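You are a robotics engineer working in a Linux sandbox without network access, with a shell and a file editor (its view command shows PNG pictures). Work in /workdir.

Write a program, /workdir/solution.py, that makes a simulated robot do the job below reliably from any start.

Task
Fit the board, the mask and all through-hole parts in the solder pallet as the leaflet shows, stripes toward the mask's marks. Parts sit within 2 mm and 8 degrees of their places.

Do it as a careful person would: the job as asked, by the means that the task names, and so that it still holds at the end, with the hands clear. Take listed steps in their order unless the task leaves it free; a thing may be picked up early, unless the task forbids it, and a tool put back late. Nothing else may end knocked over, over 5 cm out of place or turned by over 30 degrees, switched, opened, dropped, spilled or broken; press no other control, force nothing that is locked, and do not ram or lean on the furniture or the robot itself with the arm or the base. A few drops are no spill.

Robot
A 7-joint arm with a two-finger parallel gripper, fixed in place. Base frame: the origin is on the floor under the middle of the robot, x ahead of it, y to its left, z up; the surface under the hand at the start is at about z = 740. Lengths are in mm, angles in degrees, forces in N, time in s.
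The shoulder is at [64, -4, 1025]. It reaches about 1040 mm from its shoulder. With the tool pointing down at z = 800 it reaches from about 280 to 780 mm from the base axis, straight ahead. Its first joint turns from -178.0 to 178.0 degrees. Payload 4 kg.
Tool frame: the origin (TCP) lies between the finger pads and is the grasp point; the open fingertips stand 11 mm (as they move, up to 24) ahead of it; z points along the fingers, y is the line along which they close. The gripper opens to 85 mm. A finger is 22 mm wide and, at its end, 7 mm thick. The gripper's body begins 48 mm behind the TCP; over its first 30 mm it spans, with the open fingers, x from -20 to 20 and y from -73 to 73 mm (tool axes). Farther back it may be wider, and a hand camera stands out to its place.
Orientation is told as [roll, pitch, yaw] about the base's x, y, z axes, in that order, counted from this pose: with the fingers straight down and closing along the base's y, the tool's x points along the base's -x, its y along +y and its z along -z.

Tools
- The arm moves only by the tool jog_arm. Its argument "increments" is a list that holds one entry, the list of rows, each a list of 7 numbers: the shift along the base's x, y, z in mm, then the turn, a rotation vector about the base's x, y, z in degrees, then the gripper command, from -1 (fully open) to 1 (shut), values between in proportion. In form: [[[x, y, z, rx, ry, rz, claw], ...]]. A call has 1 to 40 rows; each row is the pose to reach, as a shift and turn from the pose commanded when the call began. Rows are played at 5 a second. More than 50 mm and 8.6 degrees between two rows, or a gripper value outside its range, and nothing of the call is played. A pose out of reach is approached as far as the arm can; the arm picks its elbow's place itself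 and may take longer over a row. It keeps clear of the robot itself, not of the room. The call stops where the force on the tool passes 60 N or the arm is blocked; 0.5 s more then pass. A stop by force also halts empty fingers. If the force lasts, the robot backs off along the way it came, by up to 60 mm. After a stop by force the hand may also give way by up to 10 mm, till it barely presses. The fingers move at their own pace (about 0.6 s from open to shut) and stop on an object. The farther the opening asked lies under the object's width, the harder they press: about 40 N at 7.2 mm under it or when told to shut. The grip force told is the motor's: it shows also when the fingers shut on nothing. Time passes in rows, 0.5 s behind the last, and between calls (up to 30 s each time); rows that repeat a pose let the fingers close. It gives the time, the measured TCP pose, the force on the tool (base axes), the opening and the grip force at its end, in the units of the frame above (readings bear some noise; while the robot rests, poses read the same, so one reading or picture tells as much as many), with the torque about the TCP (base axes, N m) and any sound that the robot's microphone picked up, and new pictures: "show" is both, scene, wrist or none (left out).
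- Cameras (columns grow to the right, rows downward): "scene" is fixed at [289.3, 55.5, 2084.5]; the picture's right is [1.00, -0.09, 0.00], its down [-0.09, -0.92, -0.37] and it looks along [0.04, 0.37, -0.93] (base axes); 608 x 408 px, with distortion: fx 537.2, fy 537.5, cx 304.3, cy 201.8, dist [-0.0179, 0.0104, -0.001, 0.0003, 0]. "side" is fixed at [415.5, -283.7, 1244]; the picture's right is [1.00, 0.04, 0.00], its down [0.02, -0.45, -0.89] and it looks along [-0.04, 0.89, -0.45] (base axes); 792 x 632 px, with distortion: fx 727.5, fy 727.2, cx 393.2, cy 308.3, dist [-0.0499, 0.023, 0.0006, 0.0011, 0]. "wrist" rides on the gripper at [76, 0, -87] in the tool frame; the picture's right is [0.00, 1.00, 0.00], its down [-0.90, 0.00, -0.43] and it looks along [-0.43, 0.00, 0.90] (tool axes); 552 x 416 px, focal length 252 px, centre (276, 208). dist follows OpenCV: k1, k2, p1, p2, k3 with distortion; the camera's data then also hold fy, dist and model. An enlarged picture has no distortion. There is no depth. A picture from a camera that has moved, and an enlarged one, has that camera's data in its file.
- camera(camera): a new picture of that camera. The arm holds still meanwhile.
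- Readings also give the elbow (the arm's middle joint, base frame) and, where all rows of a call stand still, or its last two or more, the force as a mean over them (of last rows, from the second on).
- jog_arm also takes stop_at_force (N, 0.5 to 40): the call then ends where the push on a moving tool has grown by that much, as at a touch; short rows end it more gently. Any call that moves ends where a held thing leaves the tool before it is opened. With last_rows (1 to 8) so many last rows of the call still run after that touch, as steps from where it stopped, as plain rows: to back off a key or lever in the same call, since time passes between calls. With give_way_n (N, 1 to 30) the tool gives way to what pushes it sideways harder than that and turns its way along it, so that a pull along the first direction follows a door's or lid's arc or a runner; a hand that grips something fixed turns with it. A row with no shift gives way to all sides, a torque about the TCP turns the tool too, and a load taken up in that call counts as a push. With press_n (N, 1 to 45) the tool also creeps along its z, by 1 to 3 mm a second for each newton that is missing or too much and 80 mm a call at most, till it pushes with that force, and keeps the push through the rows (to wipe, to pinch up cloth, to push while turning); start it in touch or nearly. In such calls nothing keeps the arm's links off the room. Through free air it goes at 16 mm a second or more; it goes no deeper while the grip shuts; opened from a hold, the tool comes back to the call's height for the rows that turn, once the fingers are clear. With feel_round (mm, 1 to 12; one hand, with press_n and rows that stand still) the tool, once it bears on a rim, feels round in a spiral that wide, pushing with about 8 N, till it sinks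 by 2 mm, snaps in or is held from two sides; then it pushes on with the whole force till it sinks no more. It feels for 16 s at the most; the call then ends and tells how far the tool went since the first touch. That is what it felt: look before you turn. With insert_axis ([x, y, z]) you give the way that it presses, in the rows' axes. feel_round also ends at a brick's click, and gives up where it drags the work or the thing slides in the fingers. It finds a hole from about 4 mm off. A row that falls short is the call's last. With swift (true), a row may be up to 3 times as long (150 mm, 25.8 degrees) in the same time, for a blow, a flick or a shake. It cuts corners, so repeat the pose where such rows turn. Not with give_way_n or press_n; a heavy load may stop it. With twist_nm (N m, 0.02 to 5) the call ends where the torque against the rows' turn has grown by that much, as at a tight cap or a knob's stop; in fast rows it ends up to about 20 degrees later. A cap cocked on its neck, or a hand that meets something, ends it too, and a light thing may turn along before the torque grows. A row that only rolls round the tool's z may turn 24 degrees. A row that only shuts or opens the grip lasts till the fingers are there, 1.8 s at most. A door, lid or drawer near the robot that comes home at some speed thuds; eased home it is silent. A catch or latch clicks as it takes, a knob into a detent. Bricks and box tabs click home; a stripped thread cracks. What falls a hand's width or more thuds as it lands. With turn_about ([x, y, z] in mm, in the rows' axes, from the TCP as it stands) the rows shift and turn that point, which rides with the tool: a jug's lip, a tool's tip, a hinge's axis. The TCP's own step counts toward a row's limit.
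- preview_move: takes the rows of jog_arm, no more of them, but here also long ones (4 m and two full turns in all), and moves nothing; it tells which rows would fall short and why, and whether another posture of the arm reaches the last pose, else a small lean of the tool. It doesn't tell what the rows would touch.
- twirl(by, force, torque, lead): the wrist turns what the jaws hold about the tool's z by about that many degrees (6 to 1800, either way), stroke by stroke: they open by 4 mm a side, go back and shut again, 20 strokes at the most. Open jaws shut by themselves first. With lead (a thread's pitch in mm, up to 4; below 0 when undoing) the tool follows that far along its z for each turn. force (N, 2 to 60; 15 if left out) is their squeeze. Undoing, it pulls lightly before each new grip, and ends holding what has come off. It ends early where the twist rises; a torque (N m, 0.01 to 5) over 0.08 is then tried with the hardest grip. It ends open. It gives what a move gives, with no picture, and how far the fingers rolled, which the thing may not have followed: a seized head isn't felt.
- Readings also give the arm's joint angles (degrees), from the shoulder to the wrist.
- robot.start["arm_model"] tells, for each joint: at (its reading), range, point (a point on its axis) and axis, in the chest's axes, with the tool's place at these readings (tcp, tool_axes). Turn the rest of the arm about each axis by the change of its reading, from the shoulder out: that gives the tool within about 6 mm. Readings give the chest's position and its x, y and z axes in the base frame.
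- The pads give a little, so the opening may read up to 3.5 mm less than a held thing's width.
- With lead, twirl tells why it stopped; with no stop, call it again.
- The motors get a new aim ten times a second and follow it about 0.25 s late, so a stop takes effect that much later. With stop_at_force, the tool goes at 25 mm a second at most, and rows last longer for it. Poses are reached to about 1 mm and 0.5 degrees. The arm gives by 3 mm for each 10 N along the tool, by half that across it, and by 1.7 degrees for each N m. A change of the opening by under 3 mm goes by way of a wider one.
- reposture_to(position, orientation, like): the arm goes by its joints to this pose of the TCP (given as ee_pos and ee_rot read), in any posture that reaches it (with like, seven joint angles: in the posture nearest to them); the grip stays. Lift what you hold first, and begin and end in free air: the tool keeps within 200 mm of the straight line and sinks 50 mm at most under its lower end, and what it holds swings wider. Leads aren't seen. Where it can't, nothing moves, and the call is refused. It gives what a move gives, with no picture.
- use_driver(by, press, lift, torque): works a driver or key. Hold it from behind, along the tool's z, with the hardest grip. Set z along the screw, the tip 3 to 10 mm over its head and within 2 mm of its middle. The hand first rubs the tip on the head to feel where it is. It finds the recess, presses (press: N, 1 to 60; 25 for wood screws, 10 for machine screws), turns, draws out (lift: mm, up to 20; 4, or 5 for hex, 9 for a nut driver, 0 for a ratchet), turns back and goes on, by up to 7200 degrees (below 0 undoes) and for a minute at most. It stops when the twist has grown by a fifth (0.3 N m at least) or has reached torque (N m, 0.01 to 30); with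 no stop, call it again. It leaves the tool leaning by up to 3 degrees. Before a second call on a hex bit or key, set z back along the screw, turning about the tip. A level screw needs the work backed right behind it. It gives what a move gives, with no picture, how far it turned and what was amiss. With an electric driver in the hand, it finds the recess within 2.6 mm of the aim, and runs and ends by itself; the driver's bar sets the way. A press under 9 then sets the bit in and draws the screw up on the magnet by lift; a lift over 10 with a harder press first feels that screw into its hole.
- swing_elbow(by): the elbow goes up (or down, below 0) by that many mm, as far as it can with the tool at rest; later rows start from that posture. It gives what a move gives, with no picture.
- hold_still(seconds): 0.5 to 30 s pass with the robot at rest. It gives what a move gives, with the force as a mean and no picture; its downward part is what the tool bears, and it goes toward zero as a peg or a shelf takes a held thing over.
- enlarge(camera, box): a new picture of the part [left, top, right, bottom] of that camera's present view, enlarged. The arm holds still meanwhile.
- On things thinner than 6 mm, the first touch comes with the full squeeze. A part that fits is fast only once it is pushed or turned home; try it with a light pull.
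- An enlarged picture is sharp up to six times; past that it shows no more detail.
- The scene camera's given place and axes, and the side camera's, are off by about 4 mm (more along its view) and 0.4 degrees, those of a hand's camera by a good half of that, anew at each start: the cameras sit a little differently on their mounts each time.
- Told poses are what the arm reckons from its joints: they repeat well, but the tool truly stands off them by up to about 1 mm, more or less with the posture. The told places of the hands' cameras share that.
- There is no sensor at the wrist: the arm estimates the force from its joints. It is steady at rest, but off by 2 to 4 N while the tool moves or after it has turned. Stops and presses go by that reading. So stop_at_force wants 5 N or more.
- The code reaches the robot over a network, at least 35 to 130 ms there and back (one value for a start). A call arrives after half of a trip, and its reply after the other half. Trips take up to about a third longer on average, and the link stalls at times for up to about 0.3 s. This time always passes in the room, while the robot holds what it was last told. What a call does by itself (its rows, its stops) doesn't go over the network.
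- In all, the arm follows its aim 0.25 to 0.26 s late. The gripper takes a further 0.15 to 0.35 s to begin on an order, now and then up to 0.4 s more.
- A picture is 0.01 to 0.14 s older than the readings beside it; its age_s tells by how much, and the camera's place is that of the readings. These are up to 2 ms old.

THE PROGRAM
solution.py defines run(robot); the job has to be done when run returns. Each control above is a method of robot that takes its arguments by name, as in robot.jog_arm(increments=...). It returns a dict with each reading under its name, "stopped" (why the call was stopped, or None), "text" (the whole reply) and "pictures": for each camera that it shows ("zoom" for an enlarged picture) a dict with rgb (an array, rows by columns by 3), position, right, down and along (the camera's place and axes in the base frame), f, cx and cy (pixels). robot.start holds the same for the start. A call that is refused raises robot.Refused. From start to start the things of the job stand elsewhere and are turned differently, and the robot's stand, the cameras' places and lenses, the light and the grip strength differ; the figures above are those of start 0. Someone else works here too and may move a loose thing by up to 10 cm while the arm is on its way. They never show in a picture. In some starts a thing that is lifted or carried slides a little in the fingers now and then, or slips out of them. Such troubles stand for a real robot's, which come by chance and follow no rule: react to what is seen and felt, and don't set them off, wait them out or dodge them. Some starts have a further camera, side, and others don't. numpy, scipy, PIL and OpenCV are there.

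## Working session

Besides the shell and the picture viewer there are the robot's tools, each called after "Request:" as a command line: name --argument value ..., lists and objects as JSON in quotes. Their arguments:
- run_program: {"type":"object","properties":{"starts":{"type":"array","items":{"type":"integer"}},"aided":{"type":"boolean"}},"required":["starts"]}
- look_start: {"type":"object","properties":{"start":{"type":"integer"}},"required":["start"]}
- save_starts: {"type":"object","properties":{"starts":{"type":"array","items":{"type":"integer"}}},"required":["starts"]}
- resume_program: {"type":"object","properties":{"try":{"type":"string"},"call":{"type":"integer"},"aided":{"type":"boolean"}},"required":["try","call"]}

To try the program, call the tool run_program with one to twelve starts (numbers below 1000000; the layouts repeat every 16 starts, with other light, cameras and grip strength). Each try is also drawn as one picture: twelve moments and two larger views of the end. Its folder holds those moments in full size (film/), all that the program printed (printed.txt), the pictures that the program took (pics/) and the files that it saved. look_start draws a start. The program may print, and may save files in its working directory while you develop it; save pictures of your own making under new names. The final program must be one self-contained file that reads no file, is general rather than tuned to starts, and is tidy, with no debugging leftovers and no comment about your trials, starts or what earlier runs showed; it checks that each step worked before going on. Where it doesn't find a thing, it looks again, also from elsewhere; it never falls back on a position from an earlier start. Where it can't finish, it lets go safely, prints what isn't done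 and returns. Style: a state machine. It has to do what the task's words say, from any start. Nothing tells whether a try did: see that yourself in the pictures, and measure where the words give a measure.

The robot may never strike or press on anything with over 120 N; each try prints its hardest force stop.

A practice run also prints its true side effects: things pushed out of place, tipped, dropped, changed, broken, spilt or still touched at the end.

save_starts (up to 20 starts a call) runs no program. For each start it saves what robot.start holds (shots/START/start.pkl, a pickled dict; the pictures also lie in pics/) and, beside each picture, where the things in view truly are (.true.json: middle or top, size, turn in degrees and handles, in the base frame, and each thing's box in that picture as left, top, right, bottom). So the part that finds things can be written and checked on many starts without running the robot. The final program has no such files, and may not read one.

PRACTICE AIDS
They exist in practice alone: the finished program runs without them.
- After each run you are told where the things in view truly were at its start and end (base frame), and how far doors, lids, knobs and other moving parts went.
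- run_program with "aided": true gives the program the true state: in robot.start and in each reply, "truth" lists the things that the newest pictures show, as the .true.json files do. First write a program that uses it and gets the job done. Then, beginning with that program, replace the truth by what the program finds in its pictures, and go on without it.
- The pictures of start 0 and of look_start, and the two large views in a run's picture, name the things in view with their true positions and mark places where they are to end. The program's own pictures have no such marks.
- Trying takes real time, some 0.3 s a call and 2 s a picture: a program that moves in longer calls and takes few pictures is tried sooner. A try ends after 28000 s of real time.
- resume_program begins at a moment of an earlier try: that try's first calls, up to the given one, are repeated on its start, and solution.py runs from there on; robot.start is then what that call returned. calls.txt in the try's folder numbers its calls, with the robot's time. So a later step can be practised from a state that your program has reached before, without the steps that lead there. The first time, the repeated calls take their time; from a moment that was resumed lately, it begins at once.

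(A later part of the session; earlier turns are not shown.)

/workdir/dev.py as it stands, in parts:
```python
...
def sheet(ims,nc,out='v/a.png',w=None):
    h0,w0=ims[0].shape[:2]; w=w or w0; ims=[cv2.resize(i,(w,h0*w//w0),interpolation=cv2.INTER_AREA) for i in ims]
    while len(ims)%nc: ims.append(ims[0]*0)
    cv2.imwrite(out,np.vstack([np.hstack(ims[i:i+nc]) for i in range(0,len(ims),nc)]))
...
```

Request:
run_program --starts '[60000,60101,60202,60303,60404,60505,60606,60707,60808,60909,61010,61111]'

```text
start 60000: the program ran to its end; ended at 544 s after 362 calls; force stops 0; side effects: none; picture: runs/032_start60000/film.png
truly, at the start (base frame, mm): black solder pallet middle [341.0, 608.0, 751.0], turned -47.0 degrees; green power board middle [36.0, 730.0, 754.0], turned -49.0 degrees; beige placing mask middle [178.0, 859.0, 754.0], turned -47.0 degrees; blue transformer middle [533.0, 482.0, 762.0], turned -35.0 degrees; large black capacitor middle [502.0, 438.0, 765.0], turned -35.0 degrees; large black capacitor middle [546.0, 407.0, 765.0], turned -35.0 degrees; large black capacitor middle [590.0, 376.0, 765.0], turned -35.0 degrees; purple capacitor middle [631.0, 414.0, 761.0], turned -35.0 degrees; purple capacitor middle [666.0, 390.0, 761.0], turned -35.0 degrees; upright ring choke middle [588.0, 443.0, 764.0], turned -35.0 degrees; yellow film capacitor middle [633.0, 347.0, 758.0], turned -35.0 degrees; yellow film capacitor middle [609.0, 312.0, 758.0], turned -35.0 degrees; black power relay middle [478.0, 404.0, 758.0], turned -35.0 degrees; black power relay middle [522.0, 373.0, 758.0], turned -35.0 degrees; black power relay middle [566.0, 342.0, 758.0], turned -35.0 degrees; grey screw terminal middle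 [455.0, 371.0, 757.0], turned -35.0 degrees
truly, at the end (base frame, mm): black solder pallet middle [341.0, 608.0, 751.0], turned -47.0 degrees; green power board middle [341.0, 608.0, 764.0], turned -47.0 degrees; beige placing mask middle [341.0, 608.0, 766.0], turned -47.0 degrees; blue transformer middle [322.0, 698.0, 765.0], turned -47.0 degrees; large black capacitor middle [361.0, 657.0, 768.0], turned -46.0 degrees; large black capacitor middle [392.0, 624.0, 768.0], turned -46.0 degrees; large black capacitor middle [424.0, 591.0, 768.0], turned -47.0 degrees; purple capacitor middle [384.0, 575.0, 764.0], turned -47.0 degrees; purple capacitor middle [408.0, 550.0, 764.0], turned -47.0 degrees; upright ring choke middle [292.0, 672.0, 767.0], turned -47.0 degrees; yellow film capacitor middle [265.0, 652.0, 761.0], turned -47.0 degrees; yellow film capacitor middle [294.0, 621.0, 761.0], turned -47.0 degrees; black power relay middle [323.0, 591.0, 761.0], turned -47.0 degrees; black power relay middle [381.0, 530.0, 761.0], turned -46.0 degrees; black power relay middle [352.0, 561.0, 761.0], turned -47.0 degrees; grey screw terminal middle [269.0, 598.0, 760.0], turned -47.0 degrees
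All is fitted.

start 60101: the program ran to its end; ended at 571 s after 369 calls; force stops 0; side effects: none; picture: runs/032_start60101/film.png
truly, at the start (base frame, mm): black solder pallet middle [306.0, 584.0, 751.0], turned -45.0 degrees; green power board middle [42.0, 719.0, 754.0], turned -52.0 degrees; beige placing mask middle [160.0, 871.0, 754.0], turned -45.0 degrees; blue transformer middle [545.0, 499.0, 762.0], turned -24.0 degrees; large black capacitor middle [523.0, 449.0, 765.0], turned -24.0 degrees; large black capacitor middle [572.0, 427.0, 765.0], turned -24.0 degrees; large black capacitor middle [622.0, 405.0, 765.0], turned -24.0 degrees; purple capacitor middle [655.0, 449.0, 761.0], turned -24.0 degrees; purple capacitor middle [693.0, 432.0, 761.0], turned -24.0 degrees; upright ring choke middle [607.0, 471.0, 764.0], turned -24.0 degrees; yellow film capacitor middle [669.0, 384.0, 758.0], turned -24.0 degrees; yellow film capacitor middle [652.0, 345.0, 758.0], turned -24.0 degrees; black power relay middle [506.0, 411.0, 758.0], turned -24.0 degrees; black power relay middle [555.0, 389.0, 758.0], turned -24.0 degrees; black power relay middle [604.0, 367.0, 758.0], turned -24.0 degrees; grey screw terminal middle [489.0, 375.0, 757.0], turned -24.0 degrees
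truly, at the end (base frame, mm): black solder pallet middle [306.0, 584.0, 751.0], turned -45.0 degrees; green power board middle [306.0, 584.0, 764.0], turned -45.0 degrees; beige placing mask middle [306.0, 584.0, 766.0], turned -45.0 degrees; blue transformer middle [285.0, 673.0, 765.0], turned -45.0 degrees; large black capacitor middle [325.0, 633.0, 768.0], turned -44.0 degrees; large black capacitor middle [357.0, 601.0, 768.0], turned -45.0 degrees; large black capacitor middle [390.0, 568.0, 768.0], turned -45.0 degrees; purple capacitor middle [350.0, 551.0, 764.0], turned -46.0 degrees; purple capacitor middle [374.0, 527.0, 764.0], turned -45.0 degrees; upright ring choke middle [255.0, 646.0, 767.0], turned -45.0 degrees; yellow film capacitor middle [229.0, 626.0, 761.0], turned -45.0 degrees; yellow film capacitor middle [259.0, 596.0, 761.0], turned -45.0 degrees; black power relay middle [289.0, 566.0, 761.0], turned -45.0 degrees; black power relay middle [348.0, 507.0, 761.0], turned -45.0 degrees; black power relay middle [318.0, 536.0, 761.0], turned -45.0 degrees; grey screw terminal middle [234.0, 572.0, 760.0], turned -45.0 degrees
All is fitted.

start 60202: the program ran to its end; ended at 758 s after 438 calls; force stops 0; side effects: none; picture: runs/032_start60202/film.png
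truly, at the start (base frame, mm): black solder pallet middle [295.0, 595.0, 751.0], turned -45.0 degrees; green power board middle [42.0, 719.0, 754.0], turned -48.0 degrees; beige placing mask middle [170.0, 863.0, 754.0], turned -45.0 degrees; blue transformer middle [466.0, 424.0, 762.0], turned -28.0 degrees; large black capacitor middle [440.0, 376.0, 765.0], turned -28.0 degrees; large black capacitor middle [488.0, 351.0, 765.0], turned -28.0 degrees; large black capacitor middle [536.0, 326.0, 765.0], turned -28.0 degrees; purple capacitor middle [572.0, 368.0, 761.0], turned -28.0 degrees; purple capacitor middle [609.0, 348.0, 761.0], turned -28.0 degrees; upright ring choke middle [526.0, 392.0, 764.0], turned -28.0 degrees; yellow film capacitor middle [582.0, 301.0, 758.0], turned -28.0 degrees; yellow film capacitor middle [562.0, 264.0, 758.0], turned -28.0 degrees; black power relay middle [421.0, 339.0, 758.0], turned -28.0 degrees; black power relay middle [468.0, 314.0, 758.0], turned -28.0 degrees; black power relay middle [516.0, 289.0, 758.0], turned -28.0 degrees; grey screw terminal middle [402.0, 304.0, 757.0], turned -28.0 degrees
truly, at the end (base frame, mm): black solder pallet middle [295.0, 595.0, 751.0], turned -45.0 degrees; green power board middle [295.0, 595.0, 764.0], turned -45.0 degrees; beige placing mask middle [295.0, 596.0, 766.0], turned -45.0 degrees; blue transformer middle [275.0, 685.0, 765.0], turned -45.0 degrees; large black capacitor middle [314.0, 645.0, 768.0], turned -46.0 degrees; large black capacitor middle [346.0, 612.0, 768.0], turned -44.0 degrees; large black capacitor middle [379.0, 579.0, 768.0], turned -45.0 degrees; purple capacitor middle [339.0, 563.0, 764.0], turned -46.0 degrees; purple capacitor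 middle [363.0, 539.0, 764.0], turned -46.0 degrees; upright ring choke middle [245.0, 658.0, 767.0], turned -45.0 degrees; yellow film capacitor middle [218.0, 638.0, 761.0], turned -46.0 degrees; yellow film capacitor middle [248.0, 608.0, 761.0], turned -45.0 degrees; black power relay middle [277.0, 578.0, 761.0], turned -45.0 degrees; black power relay middle [337.0, 519.0, 761.0], turned -45.0 degrees; black power relay middle [307.0, 548.0, 761.0], turned -45.0 degrees; grey screw terminal middle [224.0, 584.0, 760.0], turned -45.0 degrees
All is fitted.

start 60303: the program ran to its end; ended at 642 s after 377 calls; force stops 0; side effects: none; picture: runs/032_start60303/film.png
truly, at the start (base frame, mm): black solder pallet middle [340.0, 634.0, 751.0], turned -36.0 degrees; green power board middle [20.0, 752.0, 754.0], turned -40.0 degrees; beige placing mask middle [173.0, 862.0, 754.0], turned -43.0 degrees; blue transformer middle [469.0, 435.0, 762.0], turned -29.0 degrees; large black capacitor middle [443.0, 387.0, 765.0], turned -29.0 degrees; large black capacitor middle [490.0, 361.0, 765.0], turned -29.0 degrees; large black capacitor middle [537.0, 335.0, 765.0], turned -29.0 degrees; purple capacitor middle [574.0, 376.0, 761.0], turned -29.0 degrees; purple capacitor middle [610.0, 355.0, 761.0], turned -29.0 degrees; upright ring choke middle [528.0, 401.0, 764.0], turned -29.0 degrees; yellow film capacitor middle [582.0, 309.0, 758.0], turned -29.0 degrees; yellow film capacitor middle [562.0, 273.0, 758.0], turned -29.0 degrees; black power relay middle [422.0, 351.0, 758.0], turned -29.0 degrees; black power relay middle [469.0, 324.0, 758.0], turned -29.0 degrees; black power relay middle [516.0, 298.0, 758.0],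 turned -29.0 degrees; grey screw terminal middle [402.0, 316.0, 757.0], turned -29.0 degrees
truly, at the end (base frame, mm): black solder pallet middle [340.0, 633.0, 751.0], turned -37.0 degrees; green power board middle [340.0, 633.0, 764.0], turned -37.0 degrees; beige placing mask middle [340.0, 633.0, 766.0], turned -37.0 degrees; blue transformer middle [306.0, 718.0, 765.0], turned -37.0 degrees; large black capacitor middle [351.0, 685.0, 768.0], turned -37.0 degrees; large black capacitor middle [388.0, 657.0, 768.0], turned -36.0 degrees; large black capacitor middle [425.0, 629.0, 768.0], turned -36.0 degrees; purple capacitor middle [388.0, 607.0, 764.0], turned -32.0 degrees; purple capacitor middle [415.0, 587.0, 764.0], turned -35.0 degrees; upright ring choke middle [280.0, 687.0, 767.0], turned -37.0 degrees; yellow film capacitor middle [258.0, 663.0, 761.0], turned -37.0 degrees; yellow film capacitor middle [291.0, 638.0, 761.0], turned -37.0 degrees; black power relay middle [325.0, 613.0, 761.0], turned -37.0 degrees; black power relay middle [392.0, 562.0, 761.0], turned -37.0 degrees; black power relay middle [358.0, 588.0, 761.0], turned -37.0 degrees; grey screw terminal middle [270.0, 611.0, 760.0], turned -37.0 degrees
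All is fitted.

start 60404: the program ran to its end; ended at 795 s after 436 calls; force stops 0; side effects: none; picture: runs/032_start60404/film.png
truly, at the start (base frame, mm): black solder pallet middle [296.0, 578.0, 751.0], turned -41.0 degrees; green power board middle [44.0, 738.0, 754.0], turned -31.0 degrees; beige placing mask middle [194.0, 859.0, 754.0], turned -45.0 degrees; blue transformer middle [498.0, 467.0, 762.0], turned -32.0 degrees; large black capacitor middle [470.0, 421.0, 765.0], turned -32.0 degrees; large black capacitor middle [516.0, 393.0, 765.0], turned -32.0 degrees; large black capacitor middle [562.0, 365.0, 765.0], turned -32.0 degrees; purple capacitor middle [600.0, 404.0, 761.0], turned -32.0 degrees; purple capacitor middle [636.0, 382.0, 761.0], turned -32.0 degrees; upright ring choke middle [556.0, 432.0, 764.0], turned -32.0 degrees; yellow film capacitor middle [606.0, 338.0, 758.0], turned -32.0 degrees; yellow film capacitor middle [584.0, 302.0, 758.0], turned -32.0 degrees; black power relay middle [448.0, 386.0, 758.0], turned -32.0 degrees; black power relay middle [494.0, 357.0, 758.0], turned -32.0 degrees; black power relay middle [540.0, 329.0, 758.0], turned -32.0 degrees; grey screw terminal middle [427.0, 352.0, 757.0], turned -32.0 degrees
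truly, at the end (base frame, mm): black solder pallet middle [296.0, 578.0, 751.0], turned -41.0 degrees; green power board middle [297.0, 578.0, 764.0], turned -41.0 degrees; beige placing mask middle [296.0, 578.0, 766.0], turned -41.0 degrees; blue transformer middle [269.0, 666.0, 765.0], turned -41.0 degrees; large black capacitor middle [312.0, 629.0, 768.0], turned -41.0 degrees; large black capacitor middle [346.0, 598.0, 768.0], turned -41.0 degrees; large black capacitor middle [381.0, 568.0, 768.0], turned -41.0 degrees; purple capacitor middle [342.0, 549.0, 764.0], turned -41.0 degrees; purple capacitor middle [368.0, 526.0, 764.0], turned -42.0 degrees; upright ring choke middle [241.0, 637.0, 767.0], turned -41.0 degrees; yellow film capacitor middle [217.0, 615.0, 761.0], turned -41.0 degrees; yellow film capacitor middle [249.0, 587.0, 761.0], turned -41.0 degrees; black power relay middle [280.0, 559.0, 761.0], turned -42.0 degrees; black power relay middle [343.0, 504.0, 761.0], turned -41.0 degrees; black power relay middle [312.0, 532.0, 761.0], turned -41.0 degrees; grey screw terminal middle [226.0, 561.0, 760.0], turned -41.0 degrees
All is fitted.

start 60505: the program ran to its end; ended at 553 s after 359 calls; force stops 0; side effects: none; picture: runs/032_start60505/film.png
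truly, at the start (base frame, mm): black solder pallet middle [369.0, 636.0, 751.0], turned -49.0 degrees; green power board middle [49.0, 762.0, 754.0], turned -46.0 degrees; beige placing mask middle [192.0, 871.0, 754.0], turned -41.0 degrees; blue transformer middle [485.0, 466.0, 762.0], turned -41.0 degrees; large black capacitor middle [449.0, 425.0, 765.0], turned -41.0 degrees; large black capacitor middle [490.0, 389.0, 765.0], turned -41.0 degrees; large black capacitor middle [531.0, 354.0, 765.0], turned -41.0 degrees; purple capacitor middle [576.0, 387.0, 761.0], turned -41.0 degrees; purple capacitor middle [607.0, 359.0, 761.0], turned -41.0 degrees; upright ring choke middle [536.0, 421.0, 764.0], turned -41.0 degrees; yellow film capacitor middle [570.0, 320.0, 758.0], turned -41.0 degrees; yellow film capacitor middle [543.0, 288.0, 758.0], turned -41.0 degrees; black power relay middle [422.0, 393.0, 758.0], turned -41.0 degrees; black power relay middle [463.0, 358.0, 758.0], turned -41.0 degrees; black power relay middle [504.0, 322.0, 758.0], turned -41.0 degrees; grey screw terminal middle [396.0, 363.0, 757.0], turned -41.0 degrees
truly, at the end (base frame, mm): black solder pallet middle [370.0, 636.0, 751.0], turned -49.0 degrees; green power board middle [370.0, 637.0, 764.0], turned -49.0 degrees; beige placing mask middle [369.0, 636.0, 766.0], turned -49.0 degrees; blue transformer middle [354.0, 727.0, 765.0], turned -49.0 degrees; large black capacitor middle [391.0, 685.0, 768.0], turned -49.0 degrees; large black capacitor middle [422.0, 650.0, 768.0], turned -49.0 degrees; large black capacitor middle [452.0, 616.0, 768.0], turned -49.0 degrees; purple capacitor middle [411.0, 601.0, 764.0], turned -49.0 degrees; purple capacitor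 middle [434.0, 575.0, 764.0], turned -49.0 degrees; upright ring choke middle [323.0, 702.0, 767.0], turned -49.0 degrees; yellow film capacitor middle [295.0, 684.0, 761.0], turned -49.0 degrees; yellow film capacitor middle [323.0, 652.0, 761.0], turned -49.0 degrees; black power relay middle [351.0, 620.0, 761.0], turned -49.0 degrees; black power relay middle [406.0, 557.0, 761.0], turned -49.0 degrees; black power relay middle [379.0, 589.0, 761.0], turned -49.0 degrees; grey screw terminal middle [297.0, 630.0, 760.0], turned -49.0 degrees
All is fitted.

start 60606: the program ran to its end; ended at 579 s after 366 calls; force stops 0; side effects: none; picture: runs/032_start60606/film.png
truly, at the start (base frame, mm): black solder pallet middle [311.0, 583.0, 751.0], turned -44.0 degrees; green power board middle [20.0, 754.0, 754.0], turned -46.0 degrees; beige placing mask middle [180.0, 849.0, 754.0], turned -40.0 degrees; blue transformer middle [515.0, 463.0, 762.0], turned -45.0 degrees; large black capacitor middle [477.0, 425.0, 765.0], turned -45.0 degrees; large black capacitor middle [515.0, 387.0, 765.0], turned -45.0 degrees; large black capacitor middle [553.0, 349.0, 765.0], turned -45.0 degrees; purple capacitor middle [599.0, 378.0, 761.0], turned -45.0 degrees; purple capacitor middle [629.0, 348.0, 761.0], turned -45.0 degrees; upright ring choke middle [563.0, 415.0, 764.0], turned -45.0 degrees; yellow film capacitor middle [589.0, 312.0, 758.0], turned -45.0 degrees; yellow film capacitor middle [559.0, 282.0, 758.0], turned -45.0 degrees; black power relay middle [447.0, 396.0, 758.0], turned -45.0 degrees; black power relay middle [485.0, 358.0, 758.0], turned -45.0 degrees; black power relay middle [523.0, 319.0, 758.0],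 turned -45.0 degrees; grey screw terminal middle [418.0, 368.0, 757.0], turned -45.0 degrees
truly, at the end (base frame, mm): black solder pallet middle [311.0, 583.0, 751.0], turned -44.0 degrees; green power board middle [311.0, 583.0, 764.0], turned -44.0 degrees; beige placing mask middle [311.0, 583.0, 766.0], turned -44.0 degrees; blue transformer middle [289.0, 672.0, 765.0], turned -44.0 degrees; large black capacitor middle [329.0, 633.0, 768.0], turned -44.0 degrees; large black capacitor middle [362.0, 601.0, 768.0], turned -44.0 degrees; large black capacitor middle [395.0, 569.0, 768.0], turned -44.0 degrees; purple capacitor middle [355.0, 551.0, 764.0], turned -44.0 degrees; purple capacitor middle [380.0, 528.0, 764.0], turned -44.0 degrees; upright ring choke middle [259.0, 645.0, 767.0], turned -44.0 degrees; yellow film capacitor middle [233.0, 624.0, 761.0], turned -44.0 degrees; yellow film capacitor middle [264.0, 595.0, 761.0], turned -44.0 degrees; black power relay middle [293.0, 566.0, 761.0], turned -44.0 degrees; black power relay middle [353.0, 507.0, 761.0], turned -44.0 degrees; black power relay middle [324.0, 536.0, 761.0], turned -44.0 degrees; grey screw terminal middle [240.0, 571.0, 760.0], turned -44.0 degrees
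All is fitted.

start 60707: the program ran to its end; ended at 540 s after 360 calls; force stops 0; side effects: none; picture: runs/032_start60707/film.png
truly, at the start (base frame, mm): black solder pallet middle [323.0, 596.0, 751.0], turned -42.0 degrees; green power board middle [29.0, 721.0, 754.0], turned -49.0 degrees; beige placing mask middle [168.0, 859.0, 754.0], turned -40.0 degrees; blue transformer middle [509.0, 466.0, 762.0], turned -36.0 degrees; large black capacitor middle [477.0, 422.0, 765.0], turned -36.0 degrees; large black capacitor middle [521.0, 391.0, 765.0], turned -36.0 degrees; large black capacitor middle [565.0, 359.0, 765.0], turned -36.0 degrees; purple capacitor middle [606.0, 396.0, 761.0], turned -36.0 degrees; purple capacitor middle [641.0, 372.0, 761.0], turned -36.0 degrees; upright ring choke middle [564.0, 427.0, 764.0], turned -36.0 degrees; yellow film capacitor middle [608.0, 329.0, 758.0], turned -36.0 degrees; yellow film capacitor middle [583.0, 295.0, 758.0], turned -36.0 degrees; black power relay middle [453.0, 388.0, 758.0], turned -36.0 degrees; black power relay middle [497.0, 357.0, 758.0], turned -36.0 degrees; black power relay middle [541.0, 325.0, 758.0], turned -36.0 degrees; grey screw terminal middle [430.0, 355.0, 757.0], turned -36.0 degrees
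truly, at the end (base frame, mm): black solder pallet middle [323.0, 596.0, 751.0], turned -42.0 degrees; green power board middle [323.0, 596.0, 764.0], turned -42.0 degrees; beige placing mask middle [323.0, 596.0, 766.0], turned -42.0 degrees; blue transformer middle [297.0, 684.0, 765.0], turned -42.0 degrees; large black capacitor middle [339.0, 647.0, 768.0], turned -42.0 degrees; large black capacitor middle [373.0, 616.0, 768.0], turned -42.0 degrees; large black capacitor middle [407.0, 585.0, 768.0], turned -42.0 degrees; purple capacitor middle [369.0, 566.0, 764.0], turned -41.0 degrees; purple capacitor middle [394.0, 543.0, 764.0], turned -42.0 degrees; upright ring choke middle [269.0, 655.0, 767.0], turned -42.0 degrees; yellow film capacitor middle [244.0, 634.0, 761.0], turned -43.0 degrees; yellow film capacitor middle [275.0, 606.0, 761.0], turned -42.0 degrees; black power relay middle [307.0, 577.0, 761.0], turned -42.0 degrees; black power relay middle [369.0, 522.0, 761.0], turned -42.0 degrees; black power relay middle [338.0, 550.0, 761.0], turned -42.0 degrees; grey screw terminal middle [252.0, 580.0, 760.0], turned -42.0 degrees
All is fitted.

start 60808: the program ran to its end; ended at 1019 s after 556 calls; force stops 0; side effects: none; picture: runs/032_start60808/film.png
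truly, at the start (base frame, mm): black solder pallet middle [330.0, 612.0, 751.0], turned -39.0 degrees; green power board middle [38.0, 727.0, 754.0], turned -45.0 degrees; beige placing mask middle [154.0, 868.0, 754.0], turned -42.0 degrees; blue transformer middle [567.0, 517.0, 762.0], turned -49.0 degrees; large black capacitor middle [526.0, 482.0, 765.0], turned -49.0 degrees; large black capacitor middle [561.0, 441.0, 765.0], turned -49.0 degrees; large black capacitor middle [596.0, 400.0, 765.0], turned -49.0 degrees; purple capacitor middle [645.0, 426.0, 761.0], turned -49.0 degrees; purple capacitor middle [672.0, 394.0, 761.0], turned -49.0 degrees; upright ring choke middle [611.0, 465.0, 764.0], turned -49.0 degrees; yellow film capacitor middle [630.0, 360.0, 758.0], turned -49.0 degrees; yellow film capacitor middle [598.0, 333.0, 758.0], turned -49.0 degrees; black power relay middle [494.0, 454.0, 758.0], turned -49.0 degrees; black power relay middle [529.0, 413.0, 758.0], turned -49.0 degrees; black power relay middle [564.0, 372.0, 758.0], turned -49.0 degrees; grey screw terminal middle [464.0, 428.0, 757.0], turned -49.0 degrees
truly, at the end (base frame, mm): black solder pallet middle [331.0, 612.0, 751.0], turned -39.0 degrees; green power board middle [331.0, 612.0, 764.0], turned -39.0 degrees; beige placing mask middle [331.0, 612.0, 766.0], turned -39.0 degrees; blue transformer middle [301.0, 699.0, 765.0], turned -39.0 degrees; large black capacitor middle [344.0, 663.0, 768.0], turned -39.0 degrees; large black capacitor middle [380.0, 634.0, 768.0], turned -38.0 degrees; large black capacitor middle [415.0, 604.0, 768.0], turned -39.0 degrees; purple capacitor middle [378.0, 584.0, 764.0], turned -39.0 degrees; purple capacitor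 middle [404.0, 562.0, 764.0], turned -40.0 degrees; upright ring choke middle [274.0, 669.0, 767.0], turned -39.0 degrees; yellow film capacitor middle [250.0, 646.0, 761.0], turned -39.0 degrees; yellow film capacitor middle [282.0, 619.0, 761.0], turned -39.0 degrees; black power relay middle [315.0, 592.0, 761.0], turned -39.0 degrees; black power relay middle [380.0, 539.0, 761.0], turned -39.0 degrees; black power relay middle [347.0, 566.0, 761.0], turned -40.0 degrees; grey screw terminal middle [261.0, 593.0, 760.0], turned -39.0 degrees
All is fitted.

start 60909: the program ran to its end; ended at 578 s after 363 calls; force stops 0; side effects: none; picture: runs/032_start60909/film.png
truly, at the start (base frame, mm): black solder pallet middle [345.0, 638.0, 751.0], turned -54.0 degrees; green power board middle [35.0, 722.0, 754.0], turned -44.0 degrees; beige placing mask middle [168.0, 853.0, 754.0], turned -47.0 degrees; blue transformer middle [573.0, 526.0, 762.0], turned -56.0 degrees; large black capacitor middle [529.0, 496.0, 765.0], turned -56.0 degrees; large black capacitor middle [559.0, 451.0, 765.0], turned -56.0 degrees; large black capacitor middle [589.0, 407.0, 765.0], turned -56.0 degrees; purple capacitor middle [641.0, 427.0, 761.0], turned -56.0 degrees; purple capacitor middle [664.0, 392.0, 761.0], turned -56.0 degrees; upright ring choke middle [611.0, 470.0, 764.0], turned -56.0 degrees; yellow film capacitor middle [618.0, 364.0, 758.0], turned -56.0 degrees; yellow film capacitor middle [584.0, 340.0, 758.0], turned -56.0 degrees; black power relay middle [494.0, 472.0, 758.0], turned -56.0 degrees; black power relay middle [524.0, 428.0, 758.0], turned -56.0 degrees; black power relay middle [554.0, 383.0, 758.0],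 turned -56.0 degrees; grey screw terminal middle [461.0, 450.0, 757.0], turned -56.0 degrees
truly, at the end (base frame, mm): black solder pallet middle [345.0, 638.0, 751.0], turned -54.0 degrees; green power board middle [345.0, 638.0, 764.0], turned -54.0 degrees; beige placing mask middle [345.0, 638.0, 766.0], turned -54.0 degrees; blue transformer middle [337.0, 730.0, 765.0], turned -54.0 degrees; large black capacitor middle [370.0, 685.0, 768.0], turned -53.0 degrees; large black capacitor middle [398.0, 648.0, 768.0], turned -53.0 degrees; large black capacitor middle [425.0, 611.0, 768.0], turned -53.0 degrees; purple capacitor middle [383.0, 600.0, 764.0], turned -53.0 degrees; purple capacitor middle [403.0, 572.0, 764.0], turned -53.0 degrees; upright ring choke middle [304.0, 708.0, 767.0], turned -54.0 degrees; yellow film capacitor middle [275.0, 691.0, 761.0], turned -54.0 degrees; yellow film capacitor middle [300.0, 657.0, 761.0], turned -54.0 degrees; black power relay middle [325.0, 623.0, 761.0], turned -54.0 degrees; black power relay middle [375.0, 556.0, 761.0], turned -54.0 degrees; black power relay middle [350.0, 590.0, 761.0], turned -54.0 degrees; grey screw terminal middle [272.0, 637.0, 760.0], turned -54.0 degrees
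All is fitted.

start 61010: the program ran to its end; ended at 578 s after 377 calls; force stops 0; side effects: none; picture: runs/032_start61010/film.png
truly, at the start (base frame, mm): black solder pallet middle [349.0, 633.0, 751.0], turned -34.0 degrees; green power board middle [38.0, 737.0, 754.0], turned -52.0 degrees; beige placing mask middle [175.0, 864.0, 754.0], turned -48.0 degrees; blue transformer middle [553.0, 512.0, 762.0], turned -49.0 degrees; large black capacitor middle [513.0, 476.0, 765.0], turned -49.0 degrees; large black capacitor middle [549.0, 436.0, 765.0], turned -49.0 degrees; large black capacitor middle [584.0, 395.0, 765.0], turned -49.0 degrees; purple capacitor middle [633.0, 422.0, 761.0], turned -49.0 degrees; purple capacitor middle [661.0, 391.0, 761.0], turned -49.0 degrees; upright ring choke middle [598.0, 461.0, 764.0], turned -49.0 degrees; yellow film capacitor middle [619.0, 356.0, 758.0], turned -49.0 degrees; yellow film capacitor middle [587.0, 329.0, 758.0], turned -49.0 degrees; black power relay middle [481.0, 449.0, 758.0], turned -49.0 degrees; black power relay middle [517.0, 408.0, 758.0], turned -49.0 degrees; black power relay middle [553.0, 368.0, 758.0], turned -49.0 degrees; grey screw terminal middle [451.0, 422.0, 757.0], turned -49.0 degrees
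truly, at the end (base frame, mm): black solder pallet middle [349.0, 633.0, 751.0], turned -34.0 degrees; green power board middle [349.0, 633.0, 764.0], turned -34.0 degrees; beige placing mask middle [349.0, 633.0, 766.0], turned -34.0 degrees; blue transformer middle [311.0, 717.0, 765.0], turned -34.0 degrees; large black capacitor middle [358.0, 685.0, 768.0], turned -34.0 degrees; large black capacitor middle [396.0, 660.0, 768.0], turned -34.0 degrees; large black capacitor middle [434.0, 634.0, 768.0], turned -34.0 degrees; purple capacitor middle [398.0, 610.0, 764.0], turned -33.0 degrees; purple capacitor middle [427.0, 590.0, 764.0], turned -34.0 degrees; upright ring choke middle [287.0, 685.0, 767.0], turned -34.0 degrees; yellow film capacitor middle [265.0, 660.0, 761.0], turned -34.0 degrees; yellow film capacitor middle [300.0, 636.0, 761.0], turned -34.0 degrees; black power relay middle [335.0, 613.0, 761.0], turned -34.0 degrees; black power relay middle [405.0, 565.0, 761.0], turned -34.0 degrees; black power relay middle [370.0, 589.0, 761.0], turned -34.0 degrees; grey screw terminal middle [281.0, 608.0, 760.0], turned -34.0 degrees
All is fitted.

start 61111: the program ran to its end; ended at 607 s after 379 calls; force stops 0; side effects: none; picture: runs/032_start61111/film.png
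truly, at the start (base frame, mm): black solder pallet middle [339.0, 627.0, 751.0], turned -55.0 degrees; green power board middle [40.0, 732.0, 754.0], turned -36.0 degrees; beige placing mask middle [170.0, 863.0, 754.0], turned -45.0 degrees; blue transformer middle [554.0, 500.0, 762.0], turned -52.0 degrees; large black capacitor middle [511.0, 467.0, 765.0], turned -52.0 degrees; large black capacitor middle [544.0, 424.0, 765.0], turned -52.0 degrees; large black capacitor middle [577.0, 382.0, 765.0], turned -52.0 degrees; purple capacitor middle [627.0, 405.0, 761.0], turned -52.0 degrees; purple capacitor middle [652.0, 372.0, 761.0], turned -52.0 degrees; upright ring choke middle [595.0, 446.0, 764.0], turned -52.0 degrees; yellow film capacitor middle [608.0, 340.0, 758.0], turned -52.0 degrees; yellow film capacitor middle [575.0, 315.0, 758.0], turned -52.0 degrees; black power relay middle [478.0, 442.0, 758.0], turned -52.0 degrees; black power relay middle [511.0, 399.0, 758.0], turned -52.0 degrees; black power relay middle [543.0, 356.0, 758.0], turned -52.0 degrees; grey screw terminal middle [446.0, 417.0, 757.0], turned -52.0 degrees
truly, at the end (base frame, mm): black solder pallet middle [338.0, 626.0, 751.0], turned -55.0 degrees; green power board middle [338.0, 626.0, 764.0], turned -55.0 degrees; beige placing mask middle [338.0, 626.0, 766.0], turned -55.0 degrees; blue transformer middle [332.0, 718.0, 765.0], turned -55.0 degrees; large black capacitor middle [365.0, 672.0, 768.0], turned -54.0 degrees; large black capacitor middle [392.0, 635.0, 768.0], turned -55.0 degrees; large black capacitor middle [418.0, 597.0, 768.0], turned -54.0 degrees; purple capacitor middle [376.0, 587.0, 764.0], turned -53.0 degrees; purple capacitor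 middle [396.0, 559.0, 764.0], turned -55.0 degrees; upright ring choke middle [299.0, 696.0, 767.0], turned -55.0 degrees; yellow film capacitor middle [269.0, 681.0, 761.0], turned -55.0 degrees; yellow film capacitor middle [294.0, 647.0, 761.0], turned -55.0 degrees; black power relay middle [318.0, 612.0, 761.0], turned -55.0 degrees; black power relay middle [366.0, 544.0, 761.0], turned -55.0 degrees; black power relay middle [342.0, 578.0, 761.0], turned -55.0 degrees; grey screw terminal middle [265.0, 627.0, 760.0], turned -55.0 degrees
All is fitted.
```

```bash
cd /workdir && cat cs.py && ls runs/032_start60000 && ls runs/032_start60000/pics | tail -8 && ls runs/032_start60000/film && tail -14 runs/032_start60000/calls.txt | cut -c1-200; for d in runs/032_*; do echo $d $(cat $d/printed.txt); done
```

```text
# contact sheet of an unlogged run: cs.py dir first last ncols width
import sys,glob,os,cv2
from dev import sheet
d=sys.argv[1]; calls=[l.split() for l in open(d+'/calls.txt')]; pc=[c for c in calls if c[3] in('camera','enlarge')]
files=sorted([f for f in glob.glob(d+'/pics/*.png') if not os.path.basename(f).startswith('000_')],key=lambda f:int(os.path.basename(f).split('_')[0]))
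ims=[]
for c,f in zip(pc,files):
    if int(sys.argv[2])<=int(c[0])<=int(sys.argv[3]):
        im=cv2.resize(cv2.imread(f),(552,416)); cv2.putText(im,f'{c[0]} {c[1]}',(4,40),0,1.4,(255,0,255),3); ims.append(im)
print(len(ims)); sheet(ims,int(sys.argv[4]),w=int(sys.argv[5]))
calls.txt
film
film.png
pics
printed.txt
solution.py
401_zoom.json
401_zoom.png
403_wrist.json
403_wrist.png
404_zoom.json
404_zoom.png
405_zoom.json
405_zoom.png
00_0s.png
01_23s.png
02_44s.png
03_78s.png
04_107s.png
05_136s.png
06_174s.png
07_215s.png
08_270s.png
09_357s.png
10_447s.png
11_544s.png
349 530.3 s jog_arm
350 530.3 s camera
351 530.4 s enlarge
352 530.5 s enlarge
353 533.1 s jog_arm
354 533.2 s camera
355 533.3 s enlarge
356 533.4 s enlarge
357 536.0 s jog_arm
358 536.0 s camera
359 536.1 s enlarge
360 536.3 s enlarge
361 542.3 s jog_arm
362 543.9 s jog_arm
runs/032_start60000 All is fitted.
runs/032_start60101 All is fitted.
runs/032_start60202 All is fitted.
runs/032_start60303 All is fitted.
runs/032_start60404 All is fitted.
runs/032_start60505 All is fitted.
runs/032_start60606 All is fitted.
runs/032_start60707 All is fitted.
runs/032_start60808 All is fitted.
runs/032_start60909 All is fitted.
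runs/032_start61010 All is fitted.
runs/032_start61111 All is fitted.
```

View /workdir/runs/032_start60808/film.png

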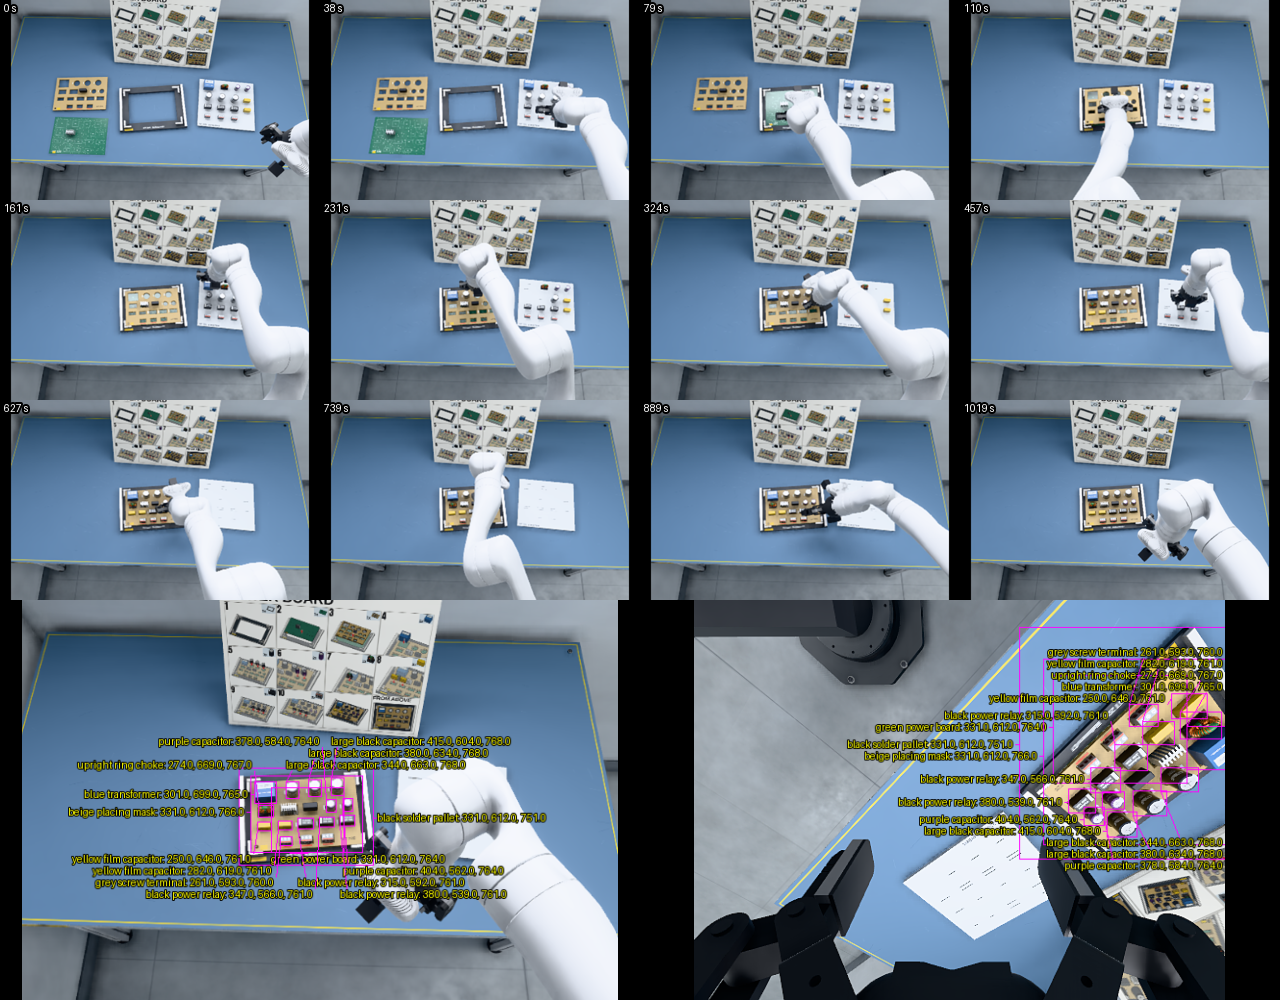

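```bash
cd /workdir && python3 cs.py runs/032_start60000 335 362 4 400 && cp v/a.png v/fin0.png; grep -n "def inspect" -A45 solution.py | head -90
```

```text
14
1974:    def inspect(self):
1975-        """Looks over all the parts from both sides; those that don't sit right are taken up again."""
1976-        arm, bench, views = self.arm, self.bench, []
1977-        arm.withdraw()
1978-        for sideways in (-15, 15):
1979-            arm.travel(arm.vantage(bench.pallet.middle, 250, 0, 15, sideways))
1980-            bench.track_pallet(arm.look())
1981-            views.append(arm.look(bench.pallet.middle, 2))
1982-        for part in bench.parts:
1983-            part.fitted = part.fitted and bench.sits(part, views)
1984-            if self.attempts["inspect"] < 2:
1985-                self.attempts[part] //= 2
1986-        self.attempts["inspect"] += 1
1987-        self.inspected = True
1988-        return self.choose
1989-
1990-    def set_down(self):
1991-        """Lowers what the hand holds until it touches, and lets go."""
1992-        arm = self.arm
1993-        if arm.load:
1994-            arm.lower(raised(arm.tool, BENCH_HEIGHT - 2 - arm.lowest(arm.tool)), 3, 10)
1995-            arm.set_fingers(arm.width + LET_GO)
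1996-        return self.retire
1997-
1998-    def retire(self):
1999-        self.arm.withdraw()
2000-        self.arm.park(50)
2001-        return self.report
2002-
2003-    def report(self):
2004-        undone = [thing.name for thing in self.steps if not thing.fitted]
2005-        print("Not fitted: " + ", ".join(undone) if undone else "All is fitted.")
2006-
2007-
2008-def run(robot):
2009-    Job(robot).run()
```

View /workdir/v/fin0.png

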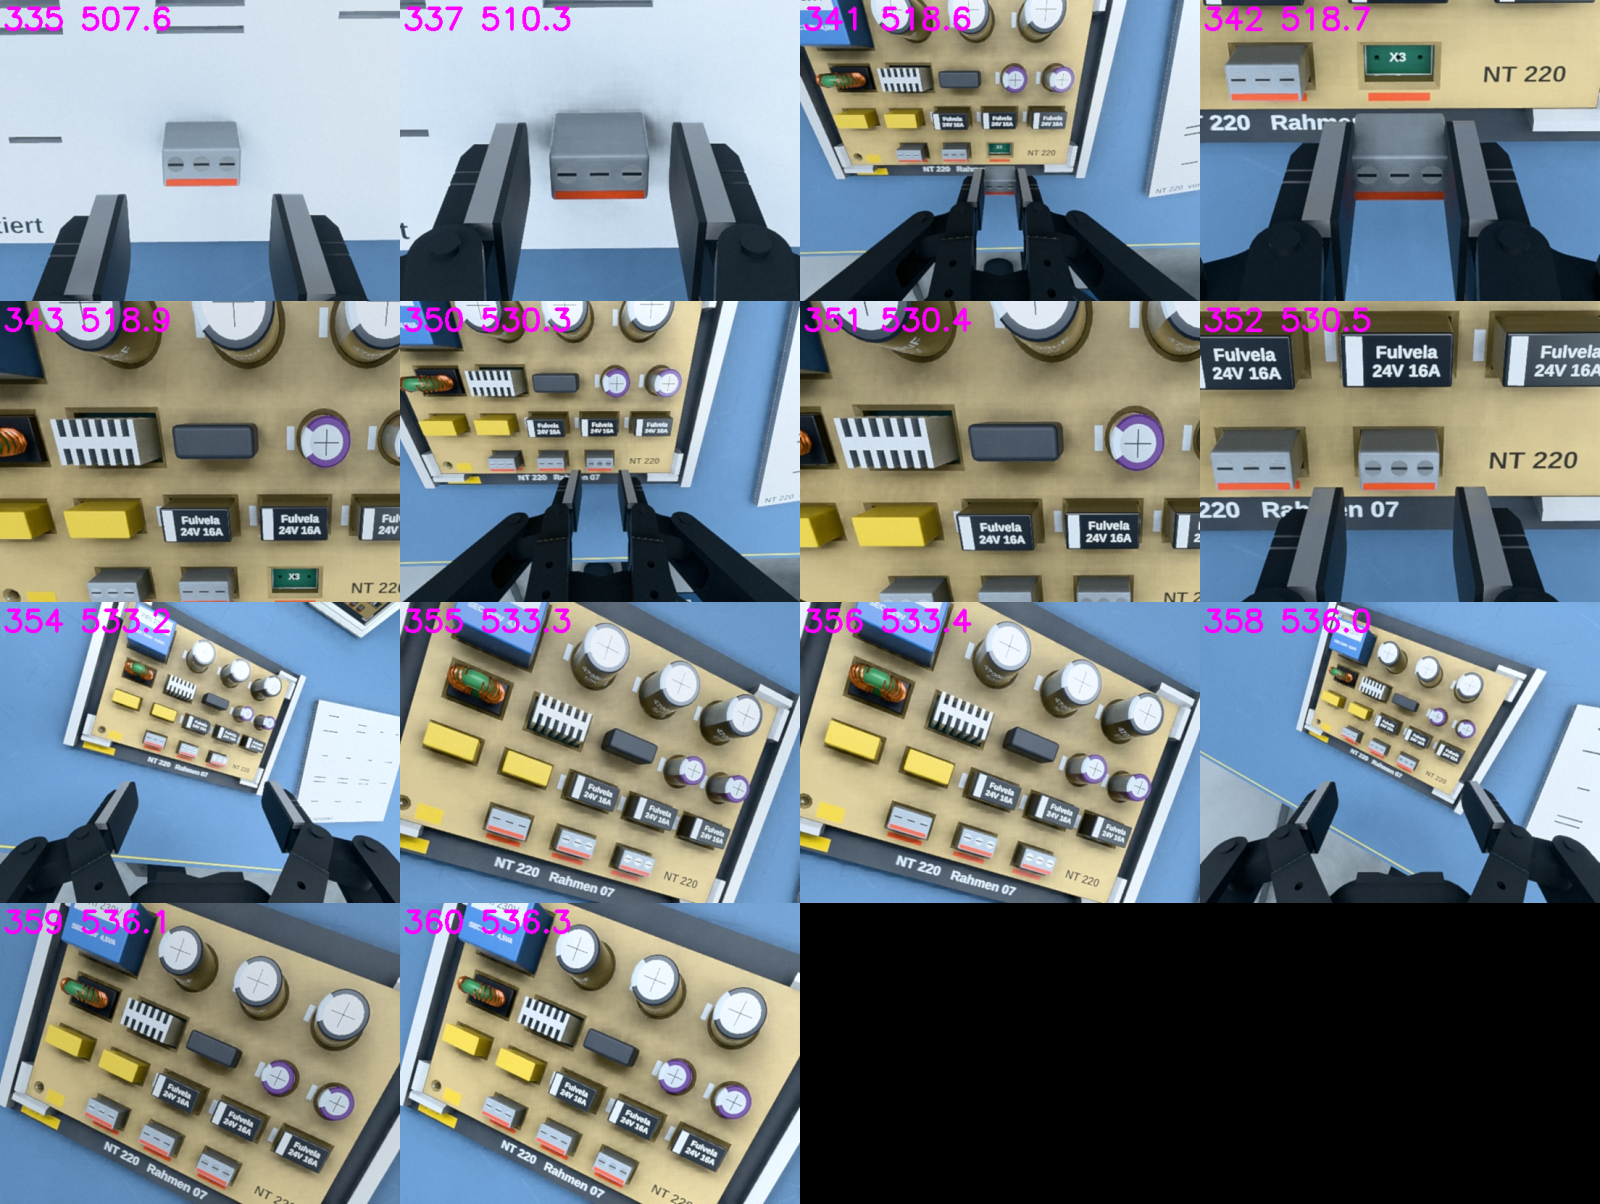

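```bash
cd /workdir && cat > lastv.py <<'E'
import glob,os,cv2,sys
from dev import sheet
ims=[]
for d in sorted(glob.glob('runs/%s_*'%sys.argv[1])):
    fs=sorted(glob.glob(d+'/pics/*_zoom.png'),key=lambda f:int(os.path.basename(f).split('_')[0]))
    im=cv2.resize(cv2.imread(fs[-3]),(736,555)); cv2.putText(im,d[-5:],(4,40),0,1.4,(255,0,255),3); ims.append(im)
sheet(ims,3,w=600)
E
python3 lastv.py 032; cp v/a.png v/fin_all.png
```

```text
(no output)
```

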